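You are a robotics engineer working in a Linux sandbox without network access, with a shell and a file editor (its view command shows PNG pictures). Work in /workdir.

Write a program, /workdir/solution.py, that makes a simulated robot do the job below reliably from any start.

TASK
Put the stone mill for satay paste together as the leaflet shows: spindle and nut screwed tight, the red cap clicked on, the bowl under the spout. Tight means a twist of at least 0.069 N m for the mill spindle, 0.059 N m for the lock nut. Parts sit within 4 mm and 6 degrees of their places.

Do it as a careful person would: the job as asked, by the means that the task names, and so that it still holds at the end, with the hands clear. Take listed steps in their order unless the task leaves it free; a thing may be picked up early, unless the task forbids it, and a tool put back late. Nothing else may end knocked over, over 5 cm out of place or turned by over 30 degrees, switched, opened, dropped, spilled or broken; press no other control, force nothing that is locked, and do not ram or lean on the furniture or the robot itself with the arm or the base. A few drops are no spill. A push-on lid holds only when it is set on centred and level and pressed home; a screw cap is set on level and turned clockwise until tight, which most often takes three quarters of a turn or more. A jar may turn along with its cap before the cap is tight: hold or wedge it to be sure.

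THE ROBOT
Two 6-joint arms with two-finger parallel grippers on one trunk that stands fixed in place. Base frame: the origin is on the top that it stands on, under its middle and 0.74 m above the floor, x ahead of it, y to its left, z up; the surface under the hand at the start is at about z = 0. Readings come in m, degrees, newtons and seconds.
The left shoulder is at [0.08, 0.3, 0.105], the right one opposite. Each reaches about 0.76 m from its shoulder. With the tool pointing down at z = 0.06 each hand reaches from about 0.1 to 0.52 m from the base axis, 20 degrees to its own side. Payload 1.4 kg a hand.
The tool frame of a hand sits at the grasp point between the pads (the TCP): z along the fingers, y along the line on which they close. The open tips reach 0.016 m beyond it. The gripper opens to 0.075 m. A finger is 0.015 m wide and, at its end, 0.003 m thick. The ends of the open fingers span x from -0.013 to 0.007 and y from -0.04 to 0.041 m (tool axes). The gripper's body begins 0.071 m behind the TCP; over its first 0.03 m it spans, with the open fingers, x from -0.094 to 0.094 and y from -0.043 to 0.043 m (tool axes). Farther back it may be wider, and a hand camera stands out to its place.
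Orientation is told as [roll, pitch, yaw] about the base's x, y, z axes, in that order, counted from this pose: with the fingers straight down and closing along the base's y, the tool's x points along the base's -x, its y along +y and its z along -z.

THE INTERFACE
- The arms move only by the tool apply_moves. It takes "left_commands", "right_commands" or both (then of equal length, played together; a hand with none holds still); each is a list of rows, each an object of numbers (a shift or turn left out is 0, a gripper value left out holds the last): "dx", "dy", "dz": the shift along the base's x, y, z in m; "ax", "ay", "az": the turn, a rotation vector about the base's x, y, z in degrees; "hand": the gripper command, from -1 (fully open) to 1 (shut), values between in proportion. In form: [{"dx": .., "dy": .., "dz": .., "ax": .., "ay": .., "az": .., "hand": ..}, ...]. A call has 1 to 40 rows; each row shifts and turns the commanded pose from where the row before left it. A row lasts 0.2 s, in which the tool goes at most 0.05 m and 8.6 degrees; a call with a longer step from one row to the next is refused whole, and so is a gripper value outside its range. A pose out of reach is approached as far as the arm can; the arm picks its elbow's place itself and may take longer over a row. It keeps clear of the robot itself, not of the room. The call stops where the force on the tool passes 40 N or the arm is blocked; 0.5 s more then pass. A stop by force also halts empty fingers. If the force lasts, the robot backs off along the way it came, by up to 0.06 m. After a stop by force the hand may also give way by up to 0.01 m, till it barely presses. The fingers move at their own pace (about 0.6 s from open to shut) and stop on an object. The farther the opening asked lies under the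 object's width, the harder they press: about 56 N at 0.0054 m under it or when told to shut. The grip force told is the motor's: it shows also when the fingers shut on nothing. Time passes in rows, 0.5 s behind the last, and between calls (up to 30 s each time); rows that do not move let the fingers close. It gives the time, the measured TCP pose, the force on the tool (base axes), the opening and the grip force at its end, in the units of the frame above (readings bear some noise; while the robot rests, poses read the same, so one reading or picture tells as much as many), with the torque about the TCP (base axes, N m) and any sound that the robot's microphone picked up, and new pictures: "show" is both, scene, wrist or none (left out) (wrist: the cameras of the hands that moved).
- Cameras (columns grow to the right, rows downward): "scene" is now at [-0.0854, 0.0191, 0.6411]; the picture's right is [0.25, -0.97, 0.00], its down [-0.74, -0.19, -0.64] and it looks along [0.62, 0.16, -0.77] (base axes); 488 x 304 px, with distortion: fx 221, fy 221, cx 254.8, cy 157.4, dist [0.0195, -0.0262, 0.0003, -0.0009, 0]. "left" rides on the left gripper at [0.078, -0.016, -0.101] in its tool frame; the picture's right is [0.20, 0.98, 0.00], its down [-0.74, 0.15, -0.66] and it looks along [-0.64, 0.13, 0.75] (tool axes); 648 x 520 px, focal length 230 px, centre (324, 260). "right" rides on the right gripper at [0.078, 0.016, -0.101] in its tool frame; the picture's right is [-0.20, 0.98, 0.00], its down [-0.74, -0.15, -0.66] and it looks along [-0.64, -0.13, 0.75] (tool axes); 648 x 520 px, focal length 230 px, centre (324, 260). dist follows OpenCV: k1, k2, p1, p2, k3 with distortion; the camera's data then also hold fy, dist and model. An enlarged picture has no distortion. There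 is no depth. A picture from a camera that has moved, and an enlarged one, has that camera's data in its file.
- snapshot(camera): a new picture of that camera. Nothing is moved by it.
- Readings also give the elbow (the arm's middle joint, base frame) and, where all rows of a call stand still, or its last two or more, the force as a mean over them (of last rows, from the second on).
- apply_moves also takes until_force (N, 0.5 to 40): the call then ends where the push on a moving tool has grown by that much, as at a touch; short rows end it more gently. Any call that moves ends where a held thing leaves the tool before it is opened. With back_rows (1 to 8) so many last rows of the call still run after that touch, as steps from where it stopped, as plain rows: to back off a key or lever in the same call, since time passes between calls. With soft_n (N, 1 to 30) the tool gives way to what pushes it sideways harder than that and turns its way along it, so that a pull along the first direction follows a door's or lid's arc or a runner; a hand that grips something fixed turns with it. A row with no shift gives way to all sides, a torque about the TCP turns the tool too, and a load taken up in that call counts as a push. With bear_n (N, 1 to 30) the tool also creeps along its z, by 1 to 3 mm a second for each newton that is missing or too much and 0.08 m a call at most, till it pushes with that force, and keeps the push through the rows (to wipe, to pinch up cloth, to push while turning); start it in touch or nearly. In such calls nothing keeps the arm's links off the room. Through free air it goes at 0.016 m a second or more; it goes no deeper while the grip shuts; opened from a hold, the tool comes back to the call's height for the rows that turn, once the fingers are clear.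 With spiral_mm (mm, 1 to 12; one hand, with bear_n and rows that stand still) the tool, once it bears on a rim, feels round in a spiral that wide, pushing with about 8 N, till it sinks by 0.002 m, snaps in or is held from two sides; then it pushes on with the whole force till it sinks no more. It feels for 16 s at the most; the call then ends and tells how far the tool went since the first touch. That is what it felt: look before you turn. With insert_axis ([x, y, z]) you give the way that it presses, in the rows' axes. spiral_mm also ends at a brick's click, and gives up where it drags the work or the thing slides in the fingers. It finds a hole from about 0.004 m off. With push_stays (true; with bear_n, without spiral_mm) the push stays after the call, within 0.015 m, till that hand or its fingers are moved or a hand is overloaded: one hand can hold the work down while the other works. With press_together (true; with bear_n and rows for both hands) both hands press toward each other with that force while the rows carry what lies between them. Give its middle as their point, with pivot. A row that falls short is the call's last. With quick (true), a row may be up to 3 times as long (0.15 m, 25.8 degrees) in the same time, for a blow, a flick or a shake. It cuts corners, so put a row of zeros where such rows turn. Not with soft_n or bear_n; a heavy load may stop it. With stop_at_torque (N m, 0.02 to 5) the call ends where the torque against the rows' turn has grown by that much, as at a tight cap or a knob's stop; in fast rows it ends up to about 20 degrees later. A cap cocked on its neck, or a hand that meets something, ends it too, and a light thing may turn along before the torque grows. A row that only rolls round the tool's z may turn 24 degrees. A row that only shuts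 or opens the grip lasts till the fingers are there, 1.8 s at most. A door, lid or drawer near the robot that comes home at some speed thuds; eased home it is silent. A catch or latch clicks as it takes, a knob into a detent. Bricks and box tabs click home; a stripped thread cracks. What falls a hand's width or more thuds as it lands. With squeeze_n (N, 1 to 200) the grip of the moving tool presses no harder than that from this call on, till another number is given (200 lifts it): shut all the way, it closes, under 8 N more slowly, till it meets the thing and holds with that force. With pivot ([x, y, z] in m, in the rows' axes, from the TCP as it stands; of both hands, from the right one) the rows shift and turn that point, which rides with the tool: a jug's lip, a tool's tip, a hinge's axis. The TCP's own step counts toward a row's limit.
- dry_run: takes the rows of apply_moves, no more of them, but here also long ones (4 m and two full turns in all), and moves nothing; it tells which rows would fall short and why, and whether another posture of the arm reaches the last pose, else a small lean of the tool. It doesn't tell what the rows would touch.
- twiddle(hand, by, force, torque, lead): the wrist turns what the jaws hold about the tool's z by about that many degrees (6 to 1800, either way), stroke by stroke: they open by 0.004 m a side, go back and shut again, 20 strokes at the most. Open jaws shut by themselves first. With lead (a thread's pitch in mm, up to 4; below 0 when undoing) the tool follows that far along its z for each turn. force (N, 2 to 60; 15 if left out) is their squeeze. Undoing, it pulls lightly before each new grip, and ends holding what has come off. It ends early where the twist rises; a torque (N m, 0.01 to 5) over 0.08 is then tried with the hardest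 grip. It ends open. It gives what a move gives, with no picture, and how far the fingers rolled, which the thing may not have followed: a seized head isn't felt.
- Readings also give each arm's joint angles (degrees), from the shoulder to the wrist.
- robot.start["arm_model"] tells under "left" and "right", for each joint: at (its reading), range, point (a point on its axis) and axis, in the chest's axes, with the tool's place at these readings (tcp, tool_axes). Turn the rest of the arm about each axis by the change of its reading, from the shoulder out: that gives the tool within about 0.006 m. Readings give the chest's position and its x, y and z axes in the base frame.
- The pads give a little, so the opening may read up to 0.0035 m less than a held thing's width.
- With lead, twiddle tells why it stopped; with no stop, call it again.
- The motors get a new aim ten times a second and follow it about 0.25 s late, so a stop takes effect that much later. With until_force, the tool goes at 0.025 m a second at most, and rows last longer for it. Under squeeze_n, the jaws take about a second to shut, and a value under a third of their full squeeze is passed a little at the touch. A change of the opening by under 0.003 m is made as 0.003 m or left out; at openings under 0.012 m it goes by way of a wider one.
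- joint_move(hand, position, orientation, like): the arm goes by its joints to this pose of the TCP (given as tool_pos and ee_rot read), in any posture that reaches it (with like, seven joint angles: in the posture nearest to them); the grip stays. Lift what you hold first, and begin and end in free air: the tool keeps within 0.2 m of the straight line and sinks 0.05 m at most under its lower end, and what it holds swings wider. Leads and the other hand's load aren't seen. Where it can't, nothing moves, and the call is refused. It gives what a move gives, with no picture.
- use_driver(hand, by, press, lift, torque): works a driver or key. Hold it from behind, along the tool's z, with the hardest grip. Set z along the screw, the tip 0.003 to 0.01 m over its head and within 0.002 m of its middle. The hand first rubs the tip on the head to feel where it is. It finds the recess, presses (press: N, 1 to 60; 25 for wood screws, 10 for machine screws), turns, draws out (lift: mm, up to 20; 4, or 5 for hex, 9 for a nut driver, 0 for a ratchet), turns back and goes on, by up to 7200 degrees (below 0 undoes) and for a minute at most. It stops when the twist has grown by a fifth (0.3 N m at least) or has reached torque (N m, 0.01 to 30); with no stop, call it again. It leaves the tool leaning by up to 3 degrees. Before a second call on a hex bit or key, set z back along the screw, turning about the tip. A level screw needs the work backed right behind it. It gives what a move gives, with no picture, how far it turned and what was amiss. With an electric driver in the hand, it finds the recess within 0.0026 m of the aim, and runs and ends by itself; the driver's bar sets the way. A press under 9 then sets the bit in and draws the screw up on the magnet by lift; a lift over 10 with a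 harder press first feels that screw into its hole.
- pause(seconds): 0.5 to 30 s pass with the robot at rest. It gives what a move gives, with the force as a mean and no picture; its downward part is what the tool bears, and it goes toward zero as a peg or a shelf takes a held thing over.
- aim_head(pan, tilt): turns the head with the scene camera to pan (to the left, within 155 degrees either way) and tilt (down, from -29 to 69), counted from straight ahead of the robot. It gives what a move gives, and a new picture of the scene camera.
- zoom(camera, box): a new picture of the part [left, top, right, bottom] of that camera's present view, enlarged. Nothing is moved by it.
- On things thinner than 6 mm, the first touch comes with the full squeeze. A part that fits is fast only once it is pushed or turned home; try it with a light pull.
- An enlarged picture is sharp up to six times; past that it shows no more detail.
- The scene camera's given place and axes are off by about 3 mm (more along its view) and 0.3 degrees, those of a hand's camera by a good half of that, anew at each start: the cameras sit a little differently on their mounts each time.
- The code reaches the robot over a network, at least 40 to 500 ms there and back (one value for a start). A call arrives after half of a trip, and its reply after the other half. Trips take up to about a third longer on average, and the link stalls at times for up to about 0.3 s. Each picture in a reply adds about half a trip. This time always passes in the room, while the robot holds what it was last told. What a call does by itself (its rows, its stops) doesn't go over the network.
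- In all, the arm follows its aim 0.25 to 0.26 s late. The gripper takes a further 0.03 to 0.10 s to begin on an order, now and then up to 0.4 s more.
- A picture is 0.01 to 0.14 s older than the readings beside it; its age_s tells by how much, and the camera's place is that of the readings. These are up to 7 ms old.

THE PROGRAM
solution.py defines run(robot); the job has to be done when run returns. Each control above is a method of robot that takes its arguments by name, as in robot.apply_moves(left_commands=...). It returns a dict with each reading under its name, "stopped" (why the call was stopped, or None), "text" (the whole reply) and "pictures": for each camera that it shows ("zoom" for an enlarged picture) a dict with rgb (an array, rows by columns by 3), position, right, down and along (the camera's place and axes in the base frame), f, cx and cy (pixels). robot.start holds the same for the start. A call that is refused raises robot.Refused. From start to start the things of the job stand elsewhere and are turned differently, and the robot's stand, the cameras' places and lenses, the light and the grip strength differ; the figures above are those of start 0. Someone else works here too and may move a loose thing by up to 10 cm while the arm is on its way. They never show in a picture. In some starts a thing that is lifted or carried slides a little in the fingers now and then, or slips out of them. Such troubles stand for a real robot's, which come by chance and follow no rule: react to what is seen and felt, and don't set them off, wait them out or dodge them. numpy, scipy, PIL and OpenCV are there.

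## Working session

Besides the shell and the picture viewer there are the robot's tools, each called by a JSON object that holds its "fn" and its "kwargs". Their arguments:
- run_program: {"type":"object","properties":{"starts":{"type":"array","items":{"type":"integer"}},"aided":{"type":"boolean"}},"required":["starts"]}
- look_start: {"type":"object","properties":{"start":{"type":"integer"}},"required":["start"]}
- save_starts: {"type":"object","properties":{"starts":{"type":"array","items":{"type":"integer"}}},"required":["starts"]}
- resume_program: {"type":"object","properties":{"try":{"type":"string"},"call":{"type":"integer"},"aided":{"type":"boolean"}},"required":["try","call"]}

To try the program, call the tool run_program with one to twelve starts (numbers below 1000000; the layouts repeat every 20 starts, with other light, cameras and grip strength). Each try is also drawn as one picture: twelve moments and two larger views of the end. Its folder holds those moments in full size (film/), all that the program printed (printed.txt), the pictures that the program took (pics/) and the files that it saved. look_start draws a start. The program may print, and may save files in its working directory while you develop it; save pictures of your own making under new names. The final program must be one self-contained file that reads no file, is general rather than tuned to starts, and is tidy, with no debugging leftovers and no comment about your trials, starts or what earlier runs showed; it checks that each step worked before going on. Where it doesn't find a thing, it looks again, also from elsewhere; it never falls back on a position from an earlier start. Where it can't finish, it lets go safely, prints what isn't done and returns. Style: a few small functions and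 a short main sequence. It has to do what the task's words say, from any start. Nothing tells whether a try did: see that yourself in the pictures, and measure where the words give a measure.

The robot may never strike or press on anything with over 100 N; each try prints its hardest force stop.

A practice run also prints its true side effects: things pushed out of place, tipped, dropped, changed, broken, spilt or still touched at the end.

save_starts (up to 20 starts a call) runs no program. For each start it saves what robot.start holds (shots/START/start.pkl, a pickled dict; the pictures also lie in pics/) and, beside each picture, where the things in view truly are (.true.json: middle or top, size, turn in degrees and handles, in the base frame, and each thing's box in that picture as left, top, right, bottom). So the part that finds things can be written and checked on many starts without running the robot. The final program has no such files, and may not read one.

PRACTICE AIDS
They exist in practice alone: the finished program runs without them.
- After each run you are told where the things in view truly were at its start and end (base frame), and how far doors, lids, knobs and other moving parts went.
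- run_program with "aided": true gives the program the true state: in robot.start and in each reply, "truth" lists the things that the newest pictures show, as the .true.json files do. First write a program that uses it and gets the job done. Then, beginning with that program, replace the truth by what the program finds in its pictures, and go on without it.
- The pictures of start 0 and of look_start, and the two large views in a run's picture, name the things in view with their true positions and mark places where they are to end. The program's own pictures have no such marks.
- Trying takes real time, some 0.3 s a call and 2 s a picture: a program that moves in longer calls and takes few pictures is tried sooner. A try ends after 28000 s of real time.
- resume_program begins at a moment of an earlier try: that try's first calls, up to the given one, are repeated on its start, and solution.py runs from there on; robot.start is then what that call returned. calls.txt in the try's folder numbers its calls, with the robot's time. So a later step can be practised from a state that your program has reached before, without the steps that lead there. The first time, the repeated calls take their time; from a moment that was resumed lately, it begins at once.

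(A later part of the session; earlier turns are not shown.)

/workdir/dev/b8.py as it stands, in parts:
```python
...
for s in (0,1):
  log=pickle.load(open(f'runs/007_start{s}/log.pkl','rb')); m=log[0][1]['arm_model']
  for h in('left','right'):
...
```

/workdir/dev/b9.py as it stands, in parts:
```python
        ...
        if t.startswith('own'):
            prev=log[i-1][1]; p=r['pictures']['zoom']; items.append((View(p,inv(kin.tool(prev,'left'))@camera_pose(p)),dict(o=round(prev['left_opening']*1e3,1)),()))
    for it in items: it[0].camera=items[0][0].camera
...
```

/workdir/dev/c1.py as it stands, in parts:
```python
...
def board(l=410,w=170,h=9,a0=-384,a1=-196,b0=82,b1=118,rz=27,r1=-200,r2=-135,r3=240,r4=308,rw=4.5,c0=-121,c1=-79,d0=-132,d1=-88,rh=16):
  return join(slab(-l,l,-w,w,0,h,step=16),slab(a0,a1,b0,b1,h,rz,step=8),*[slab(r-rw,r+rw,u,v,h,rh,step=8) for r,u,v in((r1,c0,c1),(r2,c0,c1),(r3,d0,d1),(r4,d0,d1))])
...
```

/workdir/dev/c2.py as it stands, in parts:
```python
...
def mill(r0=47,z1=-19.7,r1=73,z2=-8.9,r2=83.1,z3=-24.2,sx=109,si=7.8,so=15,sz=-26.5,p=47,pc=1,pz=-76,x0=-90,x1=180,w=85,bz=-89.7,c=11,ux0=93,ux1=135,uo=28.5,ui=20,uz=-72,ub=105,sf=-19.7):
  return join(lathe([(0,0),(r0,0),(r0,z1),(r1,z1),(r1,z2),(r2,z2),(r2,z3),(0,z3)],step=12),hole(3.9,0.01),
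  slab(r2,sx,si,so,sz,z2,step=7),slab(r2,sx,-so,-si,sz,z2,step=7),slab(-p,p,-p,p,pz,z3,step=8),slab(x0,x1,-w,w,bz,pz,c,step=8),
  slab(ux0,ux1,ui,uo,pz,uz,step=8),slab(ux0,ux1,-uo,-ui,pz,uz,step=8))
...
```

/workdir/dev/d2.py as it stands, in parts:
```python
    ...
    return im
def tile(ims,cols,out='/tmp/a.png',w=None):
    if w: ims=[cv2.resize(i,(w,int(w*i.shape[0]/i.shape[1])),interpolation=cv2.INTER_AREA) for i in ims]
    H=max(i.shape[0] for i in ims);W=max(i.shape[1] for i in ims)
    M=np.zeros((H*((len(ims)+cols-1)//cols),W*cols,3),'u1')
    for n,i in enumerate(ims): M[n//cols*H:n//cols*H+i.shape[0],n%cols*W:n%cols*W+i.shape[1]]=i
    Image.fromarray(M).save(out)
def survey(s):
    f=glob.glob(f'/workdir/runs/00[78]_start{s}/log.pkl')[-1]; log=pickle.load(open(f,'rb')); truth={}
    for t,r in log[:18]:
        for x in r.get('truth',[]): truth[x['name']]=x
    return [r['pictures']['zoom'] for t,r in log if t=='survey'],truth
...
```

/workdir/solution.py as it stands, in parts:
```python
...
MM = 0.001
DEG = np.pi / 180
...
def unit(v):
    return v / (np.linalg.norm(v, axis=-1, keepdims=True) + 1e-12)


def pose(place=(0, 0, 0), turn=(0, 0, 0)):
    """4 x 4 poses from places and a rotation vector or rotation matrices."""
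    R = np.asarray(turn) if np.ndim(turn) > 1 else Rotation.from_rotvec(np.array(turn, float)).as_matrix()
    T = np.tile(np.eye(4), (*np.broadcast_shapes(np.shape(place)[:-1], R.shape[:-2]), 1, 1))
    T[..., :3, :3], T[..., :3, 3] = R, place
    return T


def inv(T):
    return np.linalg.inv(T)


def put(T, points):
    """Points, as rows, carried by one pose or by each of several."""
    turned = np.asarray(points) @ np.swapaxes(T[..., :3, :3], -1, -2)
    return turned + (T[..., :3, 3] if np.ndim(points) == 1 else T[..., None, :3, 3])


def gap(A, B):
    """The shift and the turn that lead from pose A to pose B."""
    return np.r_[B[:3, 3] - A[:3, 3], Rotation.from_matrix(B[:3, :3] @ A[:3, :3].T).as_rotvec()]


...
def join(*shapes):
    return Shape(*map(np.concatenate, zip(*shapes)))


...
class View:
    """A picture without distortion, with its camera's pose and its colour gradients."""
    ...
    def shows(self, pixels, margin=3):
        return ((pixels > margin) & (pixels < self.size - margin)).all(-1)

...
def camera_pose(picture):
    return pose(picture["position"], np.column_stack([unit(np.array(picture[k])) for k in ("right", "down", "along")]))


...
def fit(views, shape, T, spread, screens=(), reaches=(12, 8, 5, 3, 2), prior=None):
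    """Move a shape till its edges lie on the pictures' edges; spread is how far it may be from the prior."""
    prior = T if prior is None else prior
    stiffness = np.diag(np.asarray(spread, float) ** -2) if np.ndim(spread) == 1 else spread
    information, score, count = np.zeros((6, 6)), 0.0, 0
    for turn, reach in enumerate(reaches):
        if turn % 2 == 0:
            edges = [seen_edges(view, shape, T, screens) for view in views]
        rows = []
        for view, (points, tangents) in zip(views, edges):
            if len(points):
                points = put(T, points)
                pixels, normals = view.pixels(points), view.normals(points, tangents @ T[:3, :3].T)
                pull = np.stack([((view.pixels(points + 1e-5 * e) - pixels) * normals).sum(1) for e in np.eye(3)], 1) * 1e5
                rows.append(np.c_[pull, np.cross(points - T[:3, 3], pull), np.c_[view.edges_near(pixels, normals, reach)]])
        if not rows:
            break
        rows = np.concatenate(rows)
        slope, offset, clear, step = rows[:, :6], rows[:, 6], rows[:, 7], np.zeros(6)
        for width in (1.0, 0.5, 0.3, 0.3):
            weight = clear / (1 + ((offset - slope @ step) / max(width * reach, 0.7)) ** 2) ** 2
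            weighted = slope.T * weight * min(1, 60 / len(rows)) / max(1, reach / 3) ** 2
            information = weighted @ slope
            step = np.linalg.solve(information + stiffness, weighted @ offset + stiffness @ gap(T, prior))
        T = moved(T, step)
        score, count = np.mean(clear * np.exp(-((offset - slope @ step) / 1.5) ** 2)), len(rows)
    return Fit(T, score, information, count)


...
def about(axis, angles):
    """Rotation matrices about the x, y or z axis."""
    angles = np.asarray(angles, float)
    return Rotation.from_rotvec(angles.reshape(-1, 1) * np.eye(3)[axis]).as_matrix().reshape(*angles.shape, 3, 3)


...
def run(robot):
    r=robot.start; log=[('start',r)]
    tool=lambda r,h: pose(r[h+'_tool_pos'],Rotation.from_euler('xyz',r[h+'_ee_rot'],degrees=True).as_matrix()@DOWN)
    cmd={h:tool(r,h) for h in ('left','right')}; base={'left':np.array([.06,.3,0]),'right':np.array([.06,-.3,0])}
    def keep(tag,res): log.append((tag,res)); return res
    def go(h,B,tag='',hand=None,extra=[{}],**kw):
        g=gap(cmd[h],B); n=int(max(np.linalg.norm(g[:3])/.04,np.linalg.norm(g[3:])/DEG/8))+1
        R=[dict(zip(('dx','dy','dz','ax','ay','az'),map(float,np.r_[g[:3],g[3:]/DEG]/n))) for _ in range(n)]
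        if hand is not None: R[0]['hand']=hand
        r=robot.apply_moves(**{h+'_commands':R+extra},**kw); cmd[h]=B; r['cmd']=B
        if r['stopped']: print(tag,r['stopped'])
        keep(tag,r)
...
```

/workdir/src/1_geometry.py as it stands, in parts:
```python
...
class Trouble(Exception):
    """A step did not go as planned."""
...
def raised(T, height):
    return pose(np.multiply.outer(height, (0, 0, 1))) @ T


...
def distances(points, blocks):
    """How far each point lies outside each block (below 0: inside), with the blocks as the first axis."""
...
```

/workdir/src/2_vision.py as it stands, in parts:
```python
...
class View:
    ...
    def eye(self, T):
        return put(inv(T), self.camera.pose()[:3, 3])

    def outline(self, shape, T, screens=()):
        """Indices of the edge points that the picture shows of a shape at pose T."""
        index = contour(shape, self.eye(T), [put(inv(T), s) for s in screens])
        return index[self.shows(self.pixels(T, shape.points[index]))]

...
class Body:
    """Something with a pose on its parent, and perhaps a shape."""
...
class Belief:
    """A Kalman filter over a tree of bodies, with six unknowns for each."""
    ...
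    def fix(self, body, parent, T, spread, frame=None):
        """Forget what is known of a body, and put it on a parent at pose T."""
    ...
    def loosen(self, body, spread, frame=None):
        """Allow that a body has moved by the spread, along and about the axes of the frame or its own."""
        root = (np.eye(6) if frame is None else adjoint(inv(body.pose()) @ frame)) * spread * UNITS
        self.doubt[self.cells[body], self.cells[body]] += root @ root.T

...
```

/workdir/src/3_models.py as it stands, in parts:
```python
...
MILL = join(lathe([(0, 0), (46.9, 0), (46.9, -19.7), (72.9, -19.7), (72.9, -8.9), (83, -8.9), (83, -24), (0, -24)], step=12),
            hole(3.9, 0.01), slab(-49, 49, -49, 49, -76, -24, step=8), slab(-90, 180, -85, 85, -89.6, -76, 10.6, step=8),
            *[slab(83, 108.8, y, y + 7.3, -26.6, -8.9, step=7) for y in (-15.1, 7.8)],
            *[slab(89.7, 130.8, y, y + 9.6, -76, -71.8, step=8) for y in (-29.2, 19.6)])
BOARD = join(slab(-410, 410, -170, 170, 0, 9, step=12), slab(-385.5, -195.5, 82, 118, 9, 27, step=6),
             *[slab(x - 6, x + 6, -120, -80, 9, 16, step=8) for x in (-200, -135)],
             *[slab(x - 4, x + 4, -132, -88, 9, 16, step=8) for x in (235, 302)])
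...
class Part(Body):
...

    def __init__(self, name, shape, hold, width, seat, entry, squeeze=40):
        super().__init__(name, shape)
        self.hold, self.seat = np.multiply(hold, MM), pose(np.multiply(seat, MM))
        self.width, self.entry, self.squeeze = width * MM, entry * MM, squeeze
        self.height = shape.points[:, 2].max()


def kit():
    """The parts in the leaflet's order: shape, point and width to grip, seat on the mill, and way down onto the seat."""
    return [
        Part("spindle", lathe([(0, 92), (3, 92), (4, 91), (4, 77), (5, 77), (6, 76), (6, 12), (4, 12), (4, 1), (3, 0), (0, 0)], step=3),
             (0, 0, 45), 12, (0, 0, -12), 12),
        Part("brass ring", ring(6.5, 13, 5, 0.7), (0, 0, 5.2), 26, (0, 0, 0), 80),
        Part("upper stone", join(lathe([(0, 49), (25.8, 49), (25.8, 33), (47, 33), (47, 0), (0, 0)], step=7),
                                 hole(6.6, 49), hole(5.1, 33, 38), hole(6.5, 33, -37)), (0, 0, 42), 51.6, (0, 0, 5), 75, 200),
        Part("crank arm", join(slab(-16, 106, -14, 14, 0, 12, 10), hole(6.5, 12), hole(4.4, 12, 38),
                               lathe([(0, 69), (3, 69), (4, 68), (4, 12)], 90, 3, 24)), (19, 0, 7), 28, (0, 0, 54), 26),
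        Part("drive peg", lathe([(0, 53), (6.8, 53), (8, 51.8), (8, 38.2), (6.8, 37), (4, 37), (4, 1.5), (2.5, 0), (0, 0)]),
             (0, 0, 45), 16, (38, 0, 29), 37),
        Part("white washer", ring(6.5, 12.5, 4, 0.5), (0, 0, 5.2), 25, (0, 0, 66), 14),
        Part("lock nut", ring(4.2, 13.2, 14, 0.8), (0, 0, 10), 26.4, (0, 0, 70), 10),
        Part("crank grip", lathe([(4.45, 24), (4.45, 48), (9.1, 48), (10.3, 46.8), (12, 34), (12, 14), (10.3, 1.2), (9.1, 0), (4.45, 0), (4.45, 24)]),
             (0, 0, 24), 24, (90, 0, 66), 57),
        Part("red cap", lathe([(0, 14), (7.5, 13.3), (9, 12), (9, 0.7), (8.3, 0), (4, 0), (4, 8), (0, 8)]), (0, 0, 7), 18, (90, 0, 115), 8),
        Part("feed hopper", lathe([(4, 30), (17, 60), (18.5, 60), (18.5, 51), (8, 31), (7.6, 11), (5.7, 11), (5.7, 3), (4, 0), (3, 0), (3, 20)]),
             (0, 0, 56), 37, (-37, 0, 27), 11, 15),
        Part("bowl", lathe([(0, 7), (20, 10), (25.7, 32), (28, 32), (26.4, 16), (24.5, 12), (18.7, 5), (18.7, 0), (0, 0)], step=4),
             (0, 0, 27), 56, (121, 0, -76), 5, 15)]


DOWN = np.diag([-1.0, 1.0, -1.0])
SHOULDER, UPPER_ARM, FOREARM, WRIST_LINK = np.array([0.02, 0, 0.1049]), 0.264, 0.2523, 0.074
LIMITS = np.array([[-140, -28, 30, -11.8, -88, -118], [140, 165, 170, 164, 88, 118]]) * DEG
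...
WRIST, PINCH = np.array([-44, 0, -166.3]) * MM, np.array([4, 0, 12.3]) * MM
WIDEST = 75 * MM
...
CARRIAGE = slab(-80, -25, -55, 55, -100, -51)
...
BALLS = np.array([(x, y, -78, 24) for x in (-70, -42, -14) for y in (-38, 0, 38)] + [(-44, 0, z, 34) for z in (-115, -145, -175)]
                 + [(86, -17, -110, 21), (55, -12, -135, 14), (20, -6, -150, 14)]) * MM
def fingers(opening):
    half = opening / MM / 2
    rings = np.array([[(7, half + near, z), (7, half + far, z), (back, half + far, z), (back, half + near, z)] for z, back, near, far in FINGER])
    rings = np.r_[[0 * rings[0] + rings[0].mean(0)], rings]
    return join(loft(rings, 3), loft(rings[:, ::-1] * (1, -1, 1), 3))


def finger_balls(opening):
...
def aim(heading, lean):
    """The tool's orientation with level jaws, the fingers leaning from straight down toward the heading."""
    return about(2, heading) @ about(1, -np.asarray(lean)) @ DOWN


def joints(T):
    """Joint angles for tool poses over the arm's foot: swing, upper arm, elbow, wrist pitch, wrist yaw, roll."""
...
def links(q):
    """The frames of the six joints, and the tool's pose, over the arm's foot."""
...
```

```bash
cd /workdir && python3 - <<'E'
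s=open('src/3_models.py').read()
s=s.replace("def __init__(self, name, shape, hold, width, seat, entry, squeeze=40):","def __init__(self, name, shape, hold, width, host, seat, entry, squeeze=40):")
s=s.replace("self.width, self.entry, self.squeeze = width * MM, entry * MM, squeeze","self.width, self.host, self.entry, self.squeeze = width * MM, host, entry * MM, squeeze")
for a,b in (("12, (0, 0, -12)",'12, "mill", (0, 0, -12)'),("26, (0, 0, 0)",'26, "mill", (0, 0, 0)'),("51.6, (0, 0, 5)",'51.6, "mill", (0, 0, 5)'),("28, (0, 0, 54)",'28, "upper stone", (0, 0, 49)'),
 ("16, (38, 0, 29)",'16, "crank arm", (38, 0, -25)'),("25, (0, 0, 66)",'25, "mill", (0, 0, 66)'),("26.4, (0, 0, 70)",'26.4, "mill", (0, 0, 70)'),("24, (90, 0, 66)",'24, "crank arm", (90, 0, 12)'),
 ("18, (90, 0, 115)",'18, "crank arm", (90, 0, 61)'),("37, (-37, 0, 27)",'37, "upper stone", (-37, 0, 22)'),("56, (121, 0, -76)",'56, "mill", (122, 0, -76)')):
    assert a in s; s=s.replace(a,b)
s=s.replace("point and width to grip, seat on the mill, and way down onto the seat","point and width to grip, what takes it and where, and the way down into that")
open('src/3_models.py','w').write(s)
E
cat > src/4_arm.py <<'E'
# ---------------------------------------------------------------- an arm

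class Arm(Body):
    """One arm with its hand and camera. Its own unknowns are the offsets of its joints."""

    def __init__(self, shop, name):
        super().__init__(name)
        self.shop, self.offsets, self.q, self.held = shop, np.zeros(6), None, None
        start, belief = shop.robot.start, shop.belief
        self.foot = pose((*start["arm_model"][name]["point"][0][:2], 0))
        self.side = np.sign(self.foot[1, 3])
        self.rest = pose((0.40, self.side * 0.33, 0.40), aim(self.side * 5 * DEG, 75 * DEG))
        belief.fix(self, belief.fix(Body(), None, self.foot, (5, 5, 3, 0.2, 0.2, 0.4)), self.foot, [2] * 6)
        self.hand = belief.fix(Body("fingers"), self, self.pose(), (1.5, 1.5, 1.5, 0.5, 0.5, 1))
        self.read(start)
        self.camera = belief.fix(Body(name), self.hand, camera_pose(start["pictures"][name]), (1.8, 1.8, 1.8, 0.2, 0.2, 0.2))

    def screws(self):
        frames = self.parent.pose() @ links(self.q + self.offsets)[:6]
        axes = frames[range(6), :3, (2, 1, 1, 1, 0, 2)]
        return np.c_[np.cross(frames[:, :3, 3], axes), axes].T * (1, -1, -1, -1, 1, 1) * DEG / UNITS

    def nudge(self, step):
        self.offsets += step * DEG / UNITS
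        self.local = links(self.q + self.offsets)[-1]

    def read(self, reply):
        turn = Rotation.from_euler("xyz", reply[self.name + "_ee_rot"], degrees=True).as_matrix()
        q = joints(inv(self.foot) @ pose(reply[self.name + "_tool_pos"], turn @ DOWN))
        way = 0 if self.q is None else min(1, np.linalg.norm(q - self.q))
        self.q, self.opening = q, reply[self.name + "_opening"]
        self.nudge(np.zeros(6))
        self.shop.belief.loosen(self.hand, np.repeat([1, 0.25], 3) * (0.15 + 0.7 * np.sqrt(way)))
        self.hand.shape = fingers(self.opening)

    def solve(self, T):
        """The joint readings at which the hand is at these poses."""
        return joints(inv(self.parent.pose()) @ T @ inv(self.hand.local)) - self.offsets

    def balls(self, q, opening, load=None):
        """Centres and radii of balls that cover the arm, and what it holds, at these joint readings."""
        frames = [self.parent.pose() @ frame for frame in links(q + self.offsets)]
        hand = np.r_[finger_balls(opening), BALLS * (1, self.side, 1, 1)]
        if load:
            points = put(load.local, load.shape.points[::1 + len(load.shape.points) // 60])
            hand = np.r_[hand, np.c_[points, np.full(len(points), 2 * MM)]]
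        forearm = np.linspace((0, 0, 0), (FOREARM, 0, 0), 5)
        centres = np.concatenate([put(frames[-1] @ self.hand.local, hand[:, :3]), put(frames[2], forearm)], -2)
        return centres, np.r_[hand[:, 3], [0.05] * 5]

    def strain(self, q):
        """A cost for postures near the joints' limits or with a twisted wrist; infinite beyond the limits."""
        slack = np.minimum(q - LIMITS[0], LIMITS[1] - q) / DEG
        cost = ((1 - slack / 14).clip(0) ** 2).sum(-1) + 0.15 * (q[..., 4:] ** 2).sum(-1)
        return np.where(slack.min(-1) > 2.5, cost, np.inf)

    def command(self, rows, **options):
        reply = self.shop.robot.apply_moves(**{self.name + "_commands": rows}, **options)
        self.read(reply)
        return reply

    def follow(self, path, pace=0.03, **options):
        """Move through a path of joint readings, by at most the pace in each row."""
        poses, rows = links(np.vstack([self.q, path]))[-1], []
        for A, B in zip(poses, poses[1:]):
            step = (gap(A, B).reshape(2, 3) @ A[:3, :3].T) / [[1], [DEG]]
            count = int(max(np.linalg.norm(step, axis=1) / (pace, 8))) + 1
            rows += [dict(zip(("dx", "dy", "dz", "ax", "ay", "az"), (step.ravel() / count).tolist()))] * count
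        for first in range(0, len(rows), 40):
            reply = self.command(rows[first:first + 40], **options)
            if reply["stopped"]:
                break
        return reply

    def settle(self, T, within=0.6 * MM, pace=0.012):
        """Go straight to a pose, and correct what the soft joints leave."""
        for _ in range(6):
            if self.follow(self.solve(T), pace)["stopped"]:
                raise Trouble("the arm met something")
            miss = gap(self.hand.pose(), T)
            if np.linalg.norm(miss[:3]) < within and np.linalg.norm(miss[3:]) < within * 1.2 * DEG / MM:
                break

    def travel(self, T):
        """Go to a far pose by the joints, in a bow that keeps clear of everything."""
        share = np.linspace(0, 1, 21)[1:, None]
        bows = np.r_[[np.zeros(6)], self.shop.random.normal((0, 14, -4, 0, 0, 0), (12, 14, 16, 14, 10, 8), (70, 6)) * DEG]
        paths = self.q + (self.solve(T) - self.q) * (3 - 2 * share) * share ** 2 + bows[:, None] * np.sin(np.pi * share).clip(0) ** 1.2
        paths = paths.clip(LIMITS[0] + DEG, LIMITS[1] - DEG)
        gaps = self.shop.clearances(self, *self.balls(paths, self.opening, self.held))
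        cost = ((1 - gaps / 0.035).clip(0) ** 3).sum((0, 2)) + 50 * (gaps.min(0) < 0).sum(1) + np.linalg.norm(bows, axis=1)
        if self.follow(paths[np.argmin(cost)], 0.04)["stopped"]:
            raise Trouble("the arm was stopped on its way")

    def open(self, opening):
        self.command([{"hand": float(np.clip(1 - 2 * opening / WIDEST, -1, 1))}])

    def shut(self, squeeze):
        self.command([{"hand": 1.0}], squeeze_n=squeeze)


E
cat > src/5_shop.py <<'E'
# ---------------------------------------------------------------- the workplace

class Shop:
    """The robot and all that stands around it."""

    def __init__(self, robot):
        self.robot, self.belief, self.random = robot, Belief(), np.random.default_rng(0)
        self.arms = [Arm(self, name) for name in ("left", "right")]
        self.lenses = robot.start["pictures"]
        self.neck = self.belief.fix(Body(), None, camera_pose(self.lenses["scene"]), np.zeros(6))
        self.head = self.belief.fix(Body("scene"), self.neck, self.neck.pose(), (3, 3, 4, 0.3, 0.3, 0.3))
        self.things = {thing.name: thing for thing in [Body("mill", MILL), Body("board", BOARD), *kit()]}
        self.mill, self.board, *self.parts = self.things.values()

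    def known(self):
        return [thing for thing in self.things.values() if thing in self.belief.cells]

    def picture(self, camera, points=None):
        """A new view; with points, enlarged on them."""
        if points is None:
            return View(self.robot.snapshot(camera=camera.name)["pictures"][camera.name], camera)
        lens = self.lenses[camera.name]
        size, local = np.array(lens["rgb"].shape[1::-1]), put(inv(camera.pose()), points)
        pixels = (local[:, :2] / local[:, 2:].clip(0.01) * lens["f"] + (lens["cx"], lens["cy"])).clip(0, size)
        box = (size * np.clip(1.2 * (np.ptp(pixels, axis=0) / size).max(), 0.2 if camera is self.head else 0.33, 0.8)).astype(int)
        corner = ((pixels.min(0) + pixels.max(0) - box) / 2).clip(0, size - box).astype(int)
        return View(self.robot.zoom(camera=camera.name, box=np.r_[corner, corner + box].tolist())["pictures"]["zoom"], camera)

    def screens(self, view, body):
        """The triangles of all that may hide a body."""
        others = [(thing.shape, thing.pose()) for thing in self.known() + [arm.hand for arm in self.arms] if thing is not body]
        others += [(CARRIAGE, arm.hand.pose()) for arm in self.arms]
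        return [put(T, shape.triangles) for shape, T in others if view.shows(view.pixels(T, shape.points[::9])).any()]

    def measure(self, view, body, least=0.45):
        return self.belief.measure(view, body, self.screens(view, body), least) >= least

    def clearances(self, arm, centres, radii, ignore=()):
        """How far sets of balls on an arm keep from each block of the surroundings, with the blocks as the first axis."""
        y = -arm.side * 0.3
        robot = np.array([(-0.07, -0.07, 0, 0.07, 0.07, 0.7, 0.07), (-0.01, -0.37, 0, 0.13, -0.23, 0.15, 0.07), (-0.01, 0.23, 0, 0.13, 0.37, 0.15, 0.07),
                          (-0.1, y - 0.07, 0, 0.15, y + 0.07, 0.5, 0), (0.1, y - 0.1, 0.27, 0.42, y + 0.1, 0.55, 0), (-2, -2, -1, 2, 2, 0, 0)])
        solids = [(np.eye(4), robot)]
        if self.board in self.belief.cells:
            solids += [(self.board.pose() @ pose((0, 0.195, 0), about(0, -35 * DEG)), np.array([(-0.35, 0, 0, 0.35, 0.2, 0.4, 0)])),
                       (self.board.pose(), np.array([(-1, -1, 0, -0.6, 1, 1, 0)]))]
        solids += [(thing.pose(), thing.shape.blocks) for thing in self.known() if thing is not arm.held and thing not in ignore]
        gaps = []
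        for T, blocks in solids:
            local = put(inv(T), centres).astype("f4")
            near = (distances(local, [np.r_[blocks[:, :3].min(0), blocks[:, 3:6].max(0), 0]])[0] - radii < 0.04)
            apart = np.full((len(blocks), *near.shape), 0.04, "f4")
            apart[:, near] = distances(local[near], blocks) - np.broadcast_to(radii, near.shape)[near]
            gaps.append(apart.min(-1))
        return np.concatenate(gaps)

    def awkwardness(self, arm, hands, opening, lift, ignore=()):
        """A cost for each pose of the hand and the way down to it: infinite where it cannot be."""
        _, first, same = np.unique(np.round(hands.reshape(-1, 16) * 2000 + 0.123), axis=0, return_index=True, return_inverse=True)
        q = arm.solve(raised(hands.reshape(-1, 4, 4)[first], np.c_[[0, lift]]))
        cost = arm.strain(q).mean(0)
        free = np.isfinite(cost)
        if free.any():
            gaps = self.clearances(arm, *arm.balls(q[0, free], opening), ignore)
            cost[free] += np.where(gaps.min(0) > -0.3 * MM, 2 * ((1 - gaps / 0.012).clip(0) ** 2).sum(0), np.inf)
        return cost[same.ravel()].reshape(hands.shape[:-2])


E
cat > src/6_skills.py <<'E'
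# ---------------------------------------------------------------- handling

SPINS = np.arange(-180, 180, 10) * DEG


def corners(body):
    return put(body.pose(), body.shape.points[::7])


def park(shop, arm):
    arm.travel(arm.rest)


def calibrate(shop, arm):
    """Learn where the fingers are for the camera, and the joints' offsets, from a few looks at the mill."""
    middle = shop.mill.pose()[:3, 3]
    toward = np.arctan2(*(middle - arm.foot[:3, 3])[1::-1])
    for turn, lean, back, height in ((0, 40, 0.12, 0.13), (35, 25, 0.08, 0.09), (-35, 30, 0.06, 0.09)):
        heading = toward + turn * DEG
        arm.travel(pose(middle + (-back * np.cos(heading), -back * np.sin(heading), height), aim(heading, lean * DEG)))
        view = shop.picture(arm.camera)
        shop.measure(view, shop.mill)
        shop.measure(view, shop.board)
        shop.measure(shop.picture(arm.camera, put(arm.hand.pose(), [(0, -0.05, 0.02), (0, 0.05, -0.03)])), arm.hand)
    park(shop, arm)


def grasps(part):
    """Poses of the hand on a part, in its frame."""
    headings = np.array([0, np.pi]) if part.hold[0] else SPINS
    turns = aim(headings[:, None], np.arange(20, 115, 7.5) * DEG).reshape(-1, 3, 3)
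    return pose(part.hold, turns) @ pose(-PINCH)


def hover(part):
    return max(0.05, part.height - part.hold[2] + 0.025)


def span(part):
    return min(WIDEST, part.width + 0.022)


def seat(shop, part, spin=0.0):
    return shop.things[part.host].pose() @ part.seat @ pose(turn=about(2, spin))


def plan(shop, part):
    """The arm and grasp that best take a part from where it is to its seat."""
    options, choices = grasps(part), []
    keyed = part.name in ("upper stone", "crank arm")
    for arm in shop.arms:
        taking = shop.awkwardness(arm, part.pose() @ options, span(part), hover(part))
        for index in [np.flatnonzero(np.isfinite(taking))]:
            if len(index):
                leaving = shop.awkwardness(arm, seat(shop, part, SPINS)[:, None] @ options[index], part.width + 0.01, part.entry + 0.025, [part])
                cost = taking[index] + leaving + keyed * (np.abs(SPINS) + 3 * (np.abs(SPINS) > 0.01))[:, None]
                spin, best = np.unravel_index(np.argmin(cost), cost.shape)
                choices.append((cost.min(), arm, options[index[best]], SPINS[spin]))
    cost, *choice = min(choices, key=lambda c: c[0], default=[np.inf])
    if not np.isfinite(cost):
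        raise Trouble("no way to hold it")
    return choice


def look(shop, arm, part, wide=True):
    """See a part closely through the hand's camera, after a wide look that pins the camera down."""
    if wide:
        view = shop.picture(arm.camera)
        for body in (shop.mill, shop.board):
            shop.measure(view, body)
    return shop.measure(shop.picture(arm.camera, corners(part)), part)


def grab(shop, arm, part, squeeze):
    """Shut the fingers on a part; they centre it and square it between them."""
    arm.shut(squeeze)
    if abs(arm.opening - part.width + 1.5 * MM) > 3.5 * MM:
        raise Trouble("the fingers missed it")
    T = inv(arm.hand.pose()) @ part.pose()
    across = np.array([0, np.sign(T[1, 1]), 0]) if part.hold[0] else np.cross(T[:3, 2], (0, 1, 0))
    up = unit(T[:3, 2] * (1, 0, 1))
    side = across if part.hold[0] else unit(np.cross(up, T[:3, 0]))
    T = pose(put(T, part.hold) * (1, 0, 1), np.c_[np.cross(side, up), side, up]) @ pose(-part.hold)
    shop.belief.fix(part, arm.hand, arm.hand.pose() @ T, (0.7, 0.25, 0.7, 0.4, 1.5, 0.4), arm.hand.pose() @ pose(PINCH))
    arm.held = part


def take(shop, arm, part, grasp):
    arm.open(span(part))
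    arm.travel(raised(part.pose() @ grasp, hover(part)))
    for share in (0.4, 0, 0):
        if not look(shop, arm, part, share > 0):
            raise Trouble("it is not where it was")
        arm.settle(raised(part.pose() @ grasp, share * hover(part)), 1.5 * MM if share else 0.8 * MM)
    grab(shop, arm, part, part.squeeze)
    arm.follow(arm.solve(raised(arm.hand.pose(), hover(part))), 0.012)


def bring(shop, arm, part, spin):
    """Bring a held part right over its seat."""
    def over(height):
        return raised(seat(shop, part, spin), part.entry + height) @ inv(part.local)

    arm.travel(over(0.025))
    for height in (0.012, 0.004, 0.002):
        look(shop, arm, part)
        arm.settle(over(height))


E
cat > dev/hooks.py <<'E'


# ================= dev hooks
import pickle, time, os, traceback
np.set_printoptions(precision=2, suppress=True, linewidth=200)
class Logged:
    def __init__(self, robot):
        self._r, self.start, self.n, self.truth, self.clock, self.log = robot, robot.start, 0, {}, 0, open('log.txt', 'w')
        self.tape = open('tape.pkl', 'wb'); pickle.dump(robot.start, self.tape)
        self.Refused = robot.Refused; self.keep(robot.start)
    def keep(self, r):
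        for t in r.get('truth', []): self.truth[t['name']] = t
    def __getattr__(self, name):
        if name.startswith('_'): raise AttributeError(name)
        def call(**kw):
            r = getattr(self._r, name)(**kw); self.n += 1; self.keep(r); self.clock = r.get('clock', self.clock); self.last = r
            pickle.dump((name, kw, r), self.tape); self.tape.flush()
            if name == 'apply_moves':
                h = 'left' if 'left_commands' in kw else 'right'; rows = kw[h + '_commands']
                extra = [l for l in r['text'].split('\n') if not l.startswith(('clock', 'left_', 'right_', 'chest', 'head pan', 'left joints', 'right joints', 'truth'))]
                say('  mv', h[0], len(rows), np.array([sum(x.get(k, 0) for x in rows) for k in ('dx', 'dy', 'dz')]) * 1e3, {k: v for k, v in kw.items() if 'commands' not in k} or '',
                    'p', np.array(r[h + '_tool_pos']) * 1e3, 'F', r[h + '_contact_force'], 'Mz', r[h + '_moment'][2], 'o %.1f' % (r[h + '_opening'] * 1e3), r[h + '_gripper_force'], ' | '.join(extra)[:400])
            return r
        return call
DEV = {}
def say(*a):
    R = DEV['robot']; print('%d %.0fs' % (R.n, R.clock), *a, file=R.log, flush=True)
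def tell(*a):
    say(*a); print(*a)
_measure = Belief.measure
def measure_logged(self, view, body, screens=(), least=0.45):
    before = inv(view.camera.pose()) @ body.pose(); s = _measure(self, view, body, screens, least); T = body.pose()
    g = gap(before, inv(view.camera.pose()) @ T) / UNITS
    say('see', view.camera.name, 'f%.0f' % view.f, body.name, '%.2f' % s, g, 'MISS' if s < least else '')
    if not hasattr(view, 'im'): view.im = (255 * (view.rgb / 255) ** .7).astype('u1'); view.n = DEV['robot'].n
    for u in view.pixels(T, body.shape.points[view.outline(body.shape, T, screens)]):
        cv2.circle(view.im, tuple(int(x) for x in np.round(u * 16)), 13, (0, 255, 0) if s >= least else (255, 0, 255), -1, cv2.LINE_AA, 4)
    os.makedirs('ov', exist_ok=True)
    cv2.imwrite('ov_%04d.jpg' % view.n, (view.im if view.camera.name == 'scene' else view.im[::-1, ::-1])[..., ::-1])
    return s
Belief.measure = measure_logged
def save(shop, tag, *extra):
    R = shop.robot; shop.robot = None; lenses = shop.lenses
    names = {k: v for k, v in globals().items() if isinstance(v, type)}
    def enc(o):
        return o
    import copyreg, io
    class P(pickle.Pickler):
        def persistent_id(self, o):
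            if isinstance(o, type) and names.get(o.__name__) is o and o.__name__ in ('Shop', 'Arm', 'Body', 'Part', 'Belief', 'Shape', 'View'): return o.__name__
    P(open('state_%s.pkl' % tag, 'wb')).dump((R.n + DEV.get('n0', 0), shop, extra)); shop.robot = R
    say('SAVED', tag, 'call', R.n + DEV.get('n0', 0))
def load(robot, path):
    class U(pickle.Unpickler):
        def persistent_load(self, name): return globals()[name]
    n, shop, extra = U(open(path, 'rb')).load(); shop.robot = robot; DEV['n0'] = n
    for p, q in zip(shop.parts, kit()):
        for k, v in vars(q).items():
            if k not in ('parent', 'local') and (k in vars(q)) and k not in STATE: setattr(p, k, v)
    return (shop, *extra)
STATE = ('parent', 'local', 'done', 'lost')
NAMES = {'spindle': 'mill spindle', 'brass ring': 'brass bearing ring', 'upper stone': 'upper millstone', 'red cap': 'grip cap', 'bowl': 'small blue bowl'}
def aided_survey(shop):
    R = shop.robot
    for arm in shop.arms:
        arm.follow(arm.solve(raised(arm.hand.pose(), .04))); arm.follow(np.linspace(arm.q, arm.solve(arm.rest), 8)[1:])
    shop.neck.local = camera_pose(R.aim_head(pan=0, tilt=55)['pictures']['scene']); t = R.truth; Z = about(2, -90 * DEG)
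    shop.belief.fix(shop.mill, None, pose(np.array(t['stone mill base']['centre']) + [0, .045, .045], Z), (1, 1, .3, .05, .05, .3))
    shop.belief.fix(shop.board, None, pose((*t['stone mill board']['centre'][:2], 0), Z), (1, 1, .3, .05, .05, .3))
    for p in shop.parts:
        x = t[NAMES.get(p.name, p.name)]
        T = pose((*x['centre'][:2], x['foot_top_z'][0]), about(2, x['yaw'] * DEG)) @ pose((-.045 * (p.name == 'crank arm'), 0, 0))
        shop.belief.fix(p, None, T, (1.5, 1.5, .5, .5, .5, 2 if p.name in ('crank arm', 'upper stone') else 0))
    shop.measure(shop.picture(shop.head, corners(shop.mill)), shop.mill)
def run(robot):
    DEV['robot'] = robot = Logged(robot)
    try: trial(robot)
    except Exception: tell(traceback.format_exc()[-700:])
E
cat > build.sh <<'E'
#!/bin/sh
cat src/[1-9]_*.py > solution.py
[ -n "$1" ] && cat dev/hooks.py "$1" >> solution.py
python3 -m py_compile solution.py && wc -l solution.py
E
chmod +x build.sh; cat > dev/t1.py <<'E'
def trial(robot):
    shop = Shop(robot); aided_survey(shop)
    for arm in shop.arms: calibrate(shop, arm); say(arm.offsets / DEG, gap(np.eye(4), arm.hand.local) / UNITS)
    save(shop, 'cal')
    part = shop.parts[0]
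    t = time.time(); arm, grasp, spin = plan(shop, part); say('plan', arm.name, spin / DEG, arm.solve(part.pose() @ grasp) / DEG, time.time() - t)
    take(shop, arm, part, grasp)
    look(shop, arm, part)
    bring(shop, arm, part, spin)
    look(shop, arm, part)
    shop.measure(shop.picture(shop.head, corners(part)), part)
    save(shop, 'over', arm, spin)
E
./build.sh dev/t1.py
```

```text
804 solution.py
```

{"fn": "run_program", "kwargs": {"starts": [12], "aided": true}}

```text
start 12: the program ran to its end; ended at 92 s after 76 calls; force stops 0; side effects: mill spindle is still touched; picture: runs/009_start12/film.png
truly, at the start (base frame, m): brass bearing ring middle [0.274, 0.235, 0.019], turned -90.0 degrees; upper millstone middle [0.407, 0.292, 0.034], turned 86.0 degrees; crank arm middle [0.317, -0.204, 0.044], turned 137.0 degrees; drive peg middle [0.463, 0.191, 0.036], turned -110.0 degrees; white washer middle [0.274, 0.17, 0.018], turned -90.0 degrees; crank grip middle [0.538, -0.23, 0.033], turned -24.0 degrees; feed hopper middle [0.431, 0.478, 0.03], turned -41.0 degrees; small blue bowl middle [0.516, -0.161, 0.025], turned 113.0 degrees; lock nut middle [0.145, 0.149, 0.007], turned 54.0 degrees; grip cap middle [0.217, 0.034, 0.016], turned -125.0 degrees; stone mill base middle [0.414, 0.03, 0.054], turned -90.0 degrees; stone mill board middle [0.374, 0.035, 0.014], turned -90.0 degrees; stone mill leaflet middle [0.669, 0.035, 0.133], turned -90.0 degrees
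truly, at the end (base frame, m): brass bearing ring middle [0.274, 0.235, 0.019], turned -90.0 degrees; upper millstone middle [0.407, 0.292, 0.034], turned 86.0 degrees; crank arm middle [0.317, -0.204, 0.044], turned 137.0 degrees; drive peg middle [0.463, 0.191, 0.036], turned -110.0 degrees; white washer middle [0.274, 0.17, 0.018], turned -90.0 degrees; crank grip middle [0.538, -0.23, 0.033], turned -24.0 degrees; small blue bowl middle [0.516, -0.161, 0.025], turned 113.0 degrees; mill spindle middle [0.414, 0.075, 0.148], turned -130.0 degrees; lock nut middle [0.145, 0.149, 0.007], turned 54.0 degrees; grip cap middle [0.217, 0.034, 0.016], turned -124.0 degrees; stone mill base middle [0.414, 0.03, 0.054], turned -90.0 degrees; stone mill board middle [0.374, 0.035, 0.014], turned -90.0 degrees; stone mill leaflet middle [0.669, 0.035, 0.133], turned -90.0 degrees
```

```bash
cd /workdir
cat > ov.py <<'E'
import sys,cv2,numpy as np,glob
d=glob.glob('/workdir/runs/'+sys.argv[1]+'*')[0]; ims=[]
for n in sys.argv[3:]:
    im=cv2.imread(f'{d}/ov_{int(n):04d}.jpg'); cv2.putText(im,n,(4,20),0,.7,(0,255,255),2); ims.append(im)
c=int(sys.argv[2]); H=max(i.shape[0] for i in ims);W=max(i.shape[1] for i in ims)
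M=np.zeros((H*((len(ims)+c-1)//c),W*min(c,len(ims)),3),'u1')
for n,i in enumerate(ims): M[n//c*H:n//c*H+i.shape[0],n%c*W:n%c*W+i.shape[1]]=i
if M.shape[1]>1950: M=cv2.resize(M,None,fx=1944/M.shape[1],fy=1944/M.shape[1],interpolation=cv2.INTER_AREA)
cv2.imwrite('/tmp/a.png',M)
E
cut -c1-170 runs/009_start12/log.txt; ls runs/009_start12 | tr '\n' ' '; head -5 runs/009_start12/calls.txt | cut -c1-200
```

```text
1 1s   mv l 2 [-0. -0. 40.]  p [394.3 296.6 146.5] F [3.7, -0.2, 2.1] Mz 0.07 o 75.0 0.0 left hand out of reach, approached as far as the arm can: row 2 (row 2: joint 4 a
2 4s   mv l 14 [  5.7  33.4 253.5]  p [399.7 330.1 399.5] F [0.8, 0.8, 3.8] Mz -0.04 o 75.0 0.0 
3 5s   mv r 2 [ 0. -0. 40.]  p [ 402.7 -296.3  142.5] F [-2.1, 0.0, -1.2] Mz -0.02 o 75.0 0.1 right hand out of reach, approached as far as the arm can: row 2 (row 2: joi
4 9s   mv r 14 [ -2.7 -33.7 257.5]  p [ 393.  -330.1  402.1] F [1.0, 0.4, 3.7] Mz 0.0 o 75.0 0.0 
6 10s see scene f1080 mill 0.84 [-1.76  0.21  3.97  0.14  0.16 -0.03] 
7 15s   mv l 20 [ -87.02 -190.7  -170.48]  p [313.6 139.6 232.7] F [0.3, -0.6, 1.0] Mz -0.04 o 75.0 0.0 
8 15s see left f230 mill 0.86 [ -8.13  -4.22 -17.4   -3.09   1.17  -0.08] 
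8 15s see left f230 board 0.75 [ 0.62 -0.14  0.04 -0.18 -0.07 -0.15] 
9 15s see left f675 fingers 0.91 [ 0.09 -1.05  0.04  0.16 -0.1  -0.03] 
10 20s   mv l 20 [ 23.69 -59.69 -54.28]  p [336.   79.  177.3] F [-0.3, 1.2, 0.3] Mz -0.05 o 75.0 0.1 
11 20s see left f230 mill 0.83 [-0.29  1.08  6.34  0.53  0.22 -0.19] 
11 20s see left f230 board 0.82 [-0.27 -0.5   0.15 -0.11  0.03 -0.03] 
12 20s see left f675 fingers 0.81 [-0.01  0.   -0.    0.02 -0.02 -0.  ] 
13 25s   mv l 20 [55.86 56.38  6.32]  p [391.9 136.7 181.1] F [-1.4, 0.7, -0.9] Mz -0.01 o 75.0 0.0 
14 25s see left f230 mill 0.85 [-0.08  0.79  0.1  -0.04 -0.42  0.03] 
14 25s see left f230 board 0.78 [ 0.5   0.57 -0.47  0.02 -0.03  0.2 ] 
15 25s see left f675 fingers 0.88 [-0.01 -0.01  0.01  0.   -0.02 -0.02] 
16 30s   mv l 20 [ 16.43 194.65 203.12]  p [409.6 328.3 384.1] F [-0.5, -0.7, 0.4] Mz -0.05 o 75.0 0.0 
16 30s [-0.57  0.23  1.06  2.13  0.46 -0.18] [ 0.32 -0.21  1.08 -0.24  0.12  0.13]
17 35s   mv r 20 [ -61.21  318.17 -173.01]  p [333.8 -12.  232.9] F [-1.0, 0.0, -0.5] Mz -0.06 o 75.0 0.0 
18 35s see right f230 mill 0.79 [-17.9   -1.59  20.51   1.19   4.18  -0.02] 
18 35s see right f230 board 0.71 [-0.29 -0.11 -0.18 -0.14  0.04 -0.11] 
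19 35s see right f660 fingers 0.89 [-1.08 -0.84  0.02  0.06 -0.05 -0.06] 
20 40s   mv r 20 [ 65.59  17.59 -33.4 ]  p [397.8   5.3 196.8] F [-3.0, -2.2, -2.7] Mz -0.03 o 75.0 0.1 
21 40s see right f230 mill 0.78 [ 1.33  1.64 -2.76  0.38 -0.02  0.05] 
21 40s see right f230 board 0.73 [-0.56  0.2  -0.52  0.06  0.12 -0.05] 
22 40s see right f665 fingers 0.80 [ 0.01  0.01  0.04  0.01  0.   -0.02] 
23 45s   mv r 20 [-48.25  69.43  -0.82]  p [350.8  73.9 193.2] F [2.6, 2.9, 2.6] Mz 0.03 o 75.0 0.2 
24 45s see right f230 mill 0.82 [-1.02 -0.25  1.96  0.23  0.21 -0.  ] 
24 45s see right f230 board 0.85 [-0.1  -0.05  0.08 -0.02  0.06  0.08] 
25 45s see right f665 fingers 0.84 [-0.01  0.   -0.02  0.   -0.01 -0.  ] 
26 50s   mv r 20 [  44.68 -400.43  222.39]  p [ 395.2 -325.3  416.9] F [1.0, 2.1, 3.7] Mz -0.05 o 75.0 0.1 
26 50s [-0.43 -0.35 -0.81 -2.76 -1.31 -1.4 ] [-1.35 -0.09  1.15  0.06 -0.02 -0.35]
26 50s SAVED cal call 26
26 50s plan left -40.0 [13.41 68.95 98.33 36.78 -2.1   2.47] 0.03142690658569336
27 52s   mv l 1 [0. 0. 0.]  p [409.4 329.5 384.7] F [-1.5, -0.2, -1.3] Mz 0.02 o 34.1 0.1 
28 56s   mv l 20 [  60.63   64.1  -254.34]  p [469.7 393.4 131.8] F [-1.4, -0.5, -0.3] Mz 0.01 o 34.1 0.0 
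29 56s see left f230 mill 0.00 [ 0.  0.  0. -0.  0.  0.] MISS
29 56s see left f230 board 0.87 [-0.48  1.69 -0.66 -0.13  0.18 -0.1 ] 
30 56s see left f700 spindle 0.72 [ 0.17  0.94  0.4  -0.23  0.37 -0.02] 
31 58s   mv l 4 [  2.99  -0.78 -43.95]  p [472.2 393.3  89.9] F [-3.8, -0.8, -0.2] Mz -0.02 o 34.1 0.1 
32 59s   mv l 1 [ 0.49 -0.68 -2.05]  p [473.9 393.6  87.7] F [-0.1, 0.3, 0.8] Mz 0.01 o 34.1 0.0 
33 60s   mv l 1 [-1.21 -0.98  0.15]  p [472.  393.1  85.6] F [-1.6, -1.5, -1.7] Mz 0.03 o 34.1 0.1 
34 60s   mv l 1 [ 0.69 -0.48  2.25]  p [472.2 392.3  85.7] F [-1.7, -0.5, -1.5] Mz -0.03 o 34.1 0.1 
35 61s   mv l 1 [0.49 0.32 2.15]  p [472.3 392.6  85.9] F [0.2, 0.7, -0.2] Mz -0.02 o 34.1 0.0 
36 62s   mv l 1 [0.39 0.02 1.95]  p [473.7 392.5  89.2] F [4.2, 1.3, 0.1] Mz -0.05 o 34.1 0.0 
37 62s see left f700 spindle 0.62 [ 1.82  0.62 -0.35  0.01 -0.03  0.05] 
38 64s   mv l 3 [ -1.03  -1.82 -30.44]  p [473.4 391.4  64.3] F [3.3, 1.9, 1.1] Mz -0.06 o 34.1 0.0 
39 64s   mv l 1 [-0.73 -0.72 -5.54]  p [471.8 391.3  57. ] F [4.2, -0.2, 1.4] Mz 0.03 o 34.1 0.1 
40 65s   mv l 1 [ 0.87 -0.62  1.76]  p [471.7 390.3  57.1] F [-1.3, -0.5, -0.6] Mz 0.0 o 34.1 0.0 
41 66s   mv l 1 [0.97 0.38 1.66]  p [473.  389.9  57.2] F [-1.5, 0.1, -1.5] Mz -0.04 o 34.1 0.1 
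42 67s   mv l 1 [-0.33  0.78  1.56]  p [473.1 391.1  59.6] F [1.0, 0.0, 0.2] Mz -0.01 o 34.1 0.2 
43 67s   mv l 1 [-0.43 -0.42 -0.84]  p [473.1 391.1  59.1] F [0.0, -0.7, 2.3] Mz 0.06 o 34.1 0.0 
44 67s see left f684 spindle 0.61 [-1.77  0.14  0.49  0.03 -0.   -0.04] 
45 68s   mv l 1 [-0.3   1.29  0.15]  p [473.1 391.3  59.4] F [1.0, 0.3, -0.6] Mz 0.03 o 34.1 0.1 
46 69s   mv l 1 [-0.3   1.09 -0.15]  p [473.  391.6  59.5] F [-1.4, -0.2, -0.4] Mz 0.08 o 34.1 0.0 
47 70s   mv l 1 [-0.2   0.79 -0.25]  p [472.7 392.8  59.4] F [-4.9, -2.4, -1.0] Mz -0.02 o 34.1 0.0 
48 71s   mv l 1 [0. 0. 0.] {'squeeze_n': 40} p [472.6 392.8  59.5] F [0.0, -0.1, -0.2] Mz -0.01 o 10.9 36.8 
49 73s   mv l 6 [ 1.46  0.44 71.94]  p [470.7 392.4 124.5] F [-0.4, -0.3, -3.1] Mz 0.08 o 10.9 36.5 
50 73s see left f230 mill 0.00 [ 0. -0.  0.  0. -0.  0.] MISS
50 73s see left f230 board 0.92 [-0.04 -0.56  0.56 -0.22  0.03  0.  ] 
51 73s see left f687 spindle 0.49 [-0.09  1.03  0.01  1.58  0.15  0.  ] 
52 78s   mv l 20 [ -54.51 -309.55   51.79]  p [417.2  85.6 183. ] F [3.0, -2.3, 2.9] Mz 0.01 o 10.9 36.2 
53 78s see left f230 mill 0.83 [ 1.4  -1.42  0.34 -0.06 -0.31 -0.1 ] 
53 78s see left f230 board 0.88 [ 0.23  0.08 -0.06 -0.01 -0.13 -0.08] 
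54 78s see left f694 spindle 0.50 [-0.    0.    0.04  0.11  0.05 -0.  ] 
55 80s   mv l 2 [ -2.37  -3.4  -19.6 ]  p [415.5  82.9 162.7] F [1.7, -1.4, 1.1] Mz -0.02 o 10.9 36.5 
56 80s   mv l 1 [-0.67 -0.7   0.7 ]  p [414.5  82.3 162. ] F [0.2, 0.2, -1.6] Mz -0.01 o 10.9 35.9 
57 81s   mv l 1 [ 0.33 -0.1   1.4 ]  p [415.3  81.8 160.8] F [-0.5, 0.4, -2.2] Mz -0.03 o 10.9 36.9 
58 82s   mv l 1 [-0.47  0.4   2.6 ]  p [415.4  82.1 163. ] F [-4.6, 1.8, -3.4] Mz 0.02 o 10.9 37.4 
59 83s   mv l 1 [-0.57  0.1   0.4 ]  p [414.5  81.2 163.2] F [-0.1, -0.8, -0.5] Mz 0.03 o 10.9 37.5 
60 83s   mv l 1 [0.33 1.   0.2 ]  p [414.7  81.5 164.8] F [0.5, 0.3, -0.1] Mz 0.02 o 10.9 36.7 
61 83s see left f230 mill 0.81 [-0.7   0.59  0.09  0.07  0.02  0.09] 
61 83s see left f230 board 0.87 [-0.02  0.03  0.03 -0.02 -0.02  0.02] 
62 83s see left f694 spindle 0.51 [-0.01 -0.01  0.02  0.05  0.04 -0.  ] 
63 85s   mv l 1 [ 0.57  1.43 -9.34]  p [414.   82.2 156.4] F [-3.2, 3.2, -3.7] Mz -0.09 o 10.9 36.8 
64 86s   mv l 1 [ 1.27  0.73 -0.94]  p [415.6  83.5 155.2] F [2.8, -2.4, -0.1] Mz 0.01 o 10.9 37.1 
65 86s   mv l 1 [-0.33 -0.57  0.26]  p [415.6  83.5 154.9] F [0.6, -0.8, 0.4] Mz -0.01 o 10.9 37.4 
66 87s   mv l 1 [-0.33 -0.57  0.56]  p [415.2  82.  155. ] F [-2.6, 1.5, -2.3] Mz -0.07 o 10.9 37.0 
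67 88s   mv l 1 [0.07 0.93 0.46]  p [415.7  83.6 156.7] F [2.9, -3.2, 0.4] Mz 0.08 o 10.9 36.5 
68 88s   mv l 1 [-0.43 -0.67 -1.24]  p [415.8  83.6 156.5] F [1.4, -1.4, 0.8] Mz 0.05 o 10.9 36.6 
69 88s see left f230 mill 0.82 [-0.95  1.    0.09  0.11  0.03  0.13] 
69 88s see left f230 board 0.88 [ 0.01  0.02  0.02 -0.04 -0.02  0.04] 
70 88s see left f694 spindle 0.45 [-0.    0.01  0.01  0.04  0.02 -0.  ] 
71 90s   mv l 1 [ 0.36  0.26 -2.97]  p [415.2  83.3 153.1] F [-4.3, 1.6, -2.7] Mz -0.07 o 10.9 37.0 
72 90s   mv l 1 [0.96 0.56 0.43]  p [415.3  83.4 153.2] F [0.4, -0.1, -0.9] Mz -0.02 o 10.9 36.5 
73 91s   mv l 1 [0.86 0.46 0.33]  p [415.8  84.1 153.2] F [-2.4, 1.4, -2.5] Mz 0.02 o 10.9 36.7 
74 91s see left f230 mill 0.81 [-0.22 -0.15 -0.13 -0.    0.01  0.01] 
74 91s see left f230 board 0.88 [ 0.01 -0.01 -0.04 -0.04 -0.01 -0.01] 
75 91s see left f694 spindle 0.47 [-0.    0.01  0.01  0.02  0.01  0.  ] 
76 91s see scene f1259 spindle 0.39 [ 0.  0.  0. -0.  0. -0.] MISS
76 91s SAVED over call 76
calls.txt film film.png log.txt ov ov_0006.jpg ov_0008.jpg ov_0009.jpg ov_0011.jpg ov_0012.jpg ov_0014.jpg ov_0015.jpg ov_0018.jpg ov_0019.jpg ov_0021.jpg ov_0022.jpg ov_0024.jpg ov_0025.jpg ov_0029.jpg ov_0030.jpg ov_0037.jpg ov_0044.jpg ov_0050.jpg ov_0051.jpg ov_0053.jpg ov_0054.jpg ov_0061.jpg ov_0062.jpg ov_0069.jpg ov_0070.jpg ov_0074.jpg ov_0075.jpg ov_0076.jpg pics printed.txt solution.py state_cal.pkl state_over.pkl tape.pkl 1 1.0 s apply_moves
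2 4.4 s apply_moves
3 5.4 s apply_moves
4 8.7 s apply_moves
5 9.9 s aim_head
```

```bash
cd /workdir && python3 ov.py 009 3 30 44 51 74 75 76
```

```text
(no output)
```

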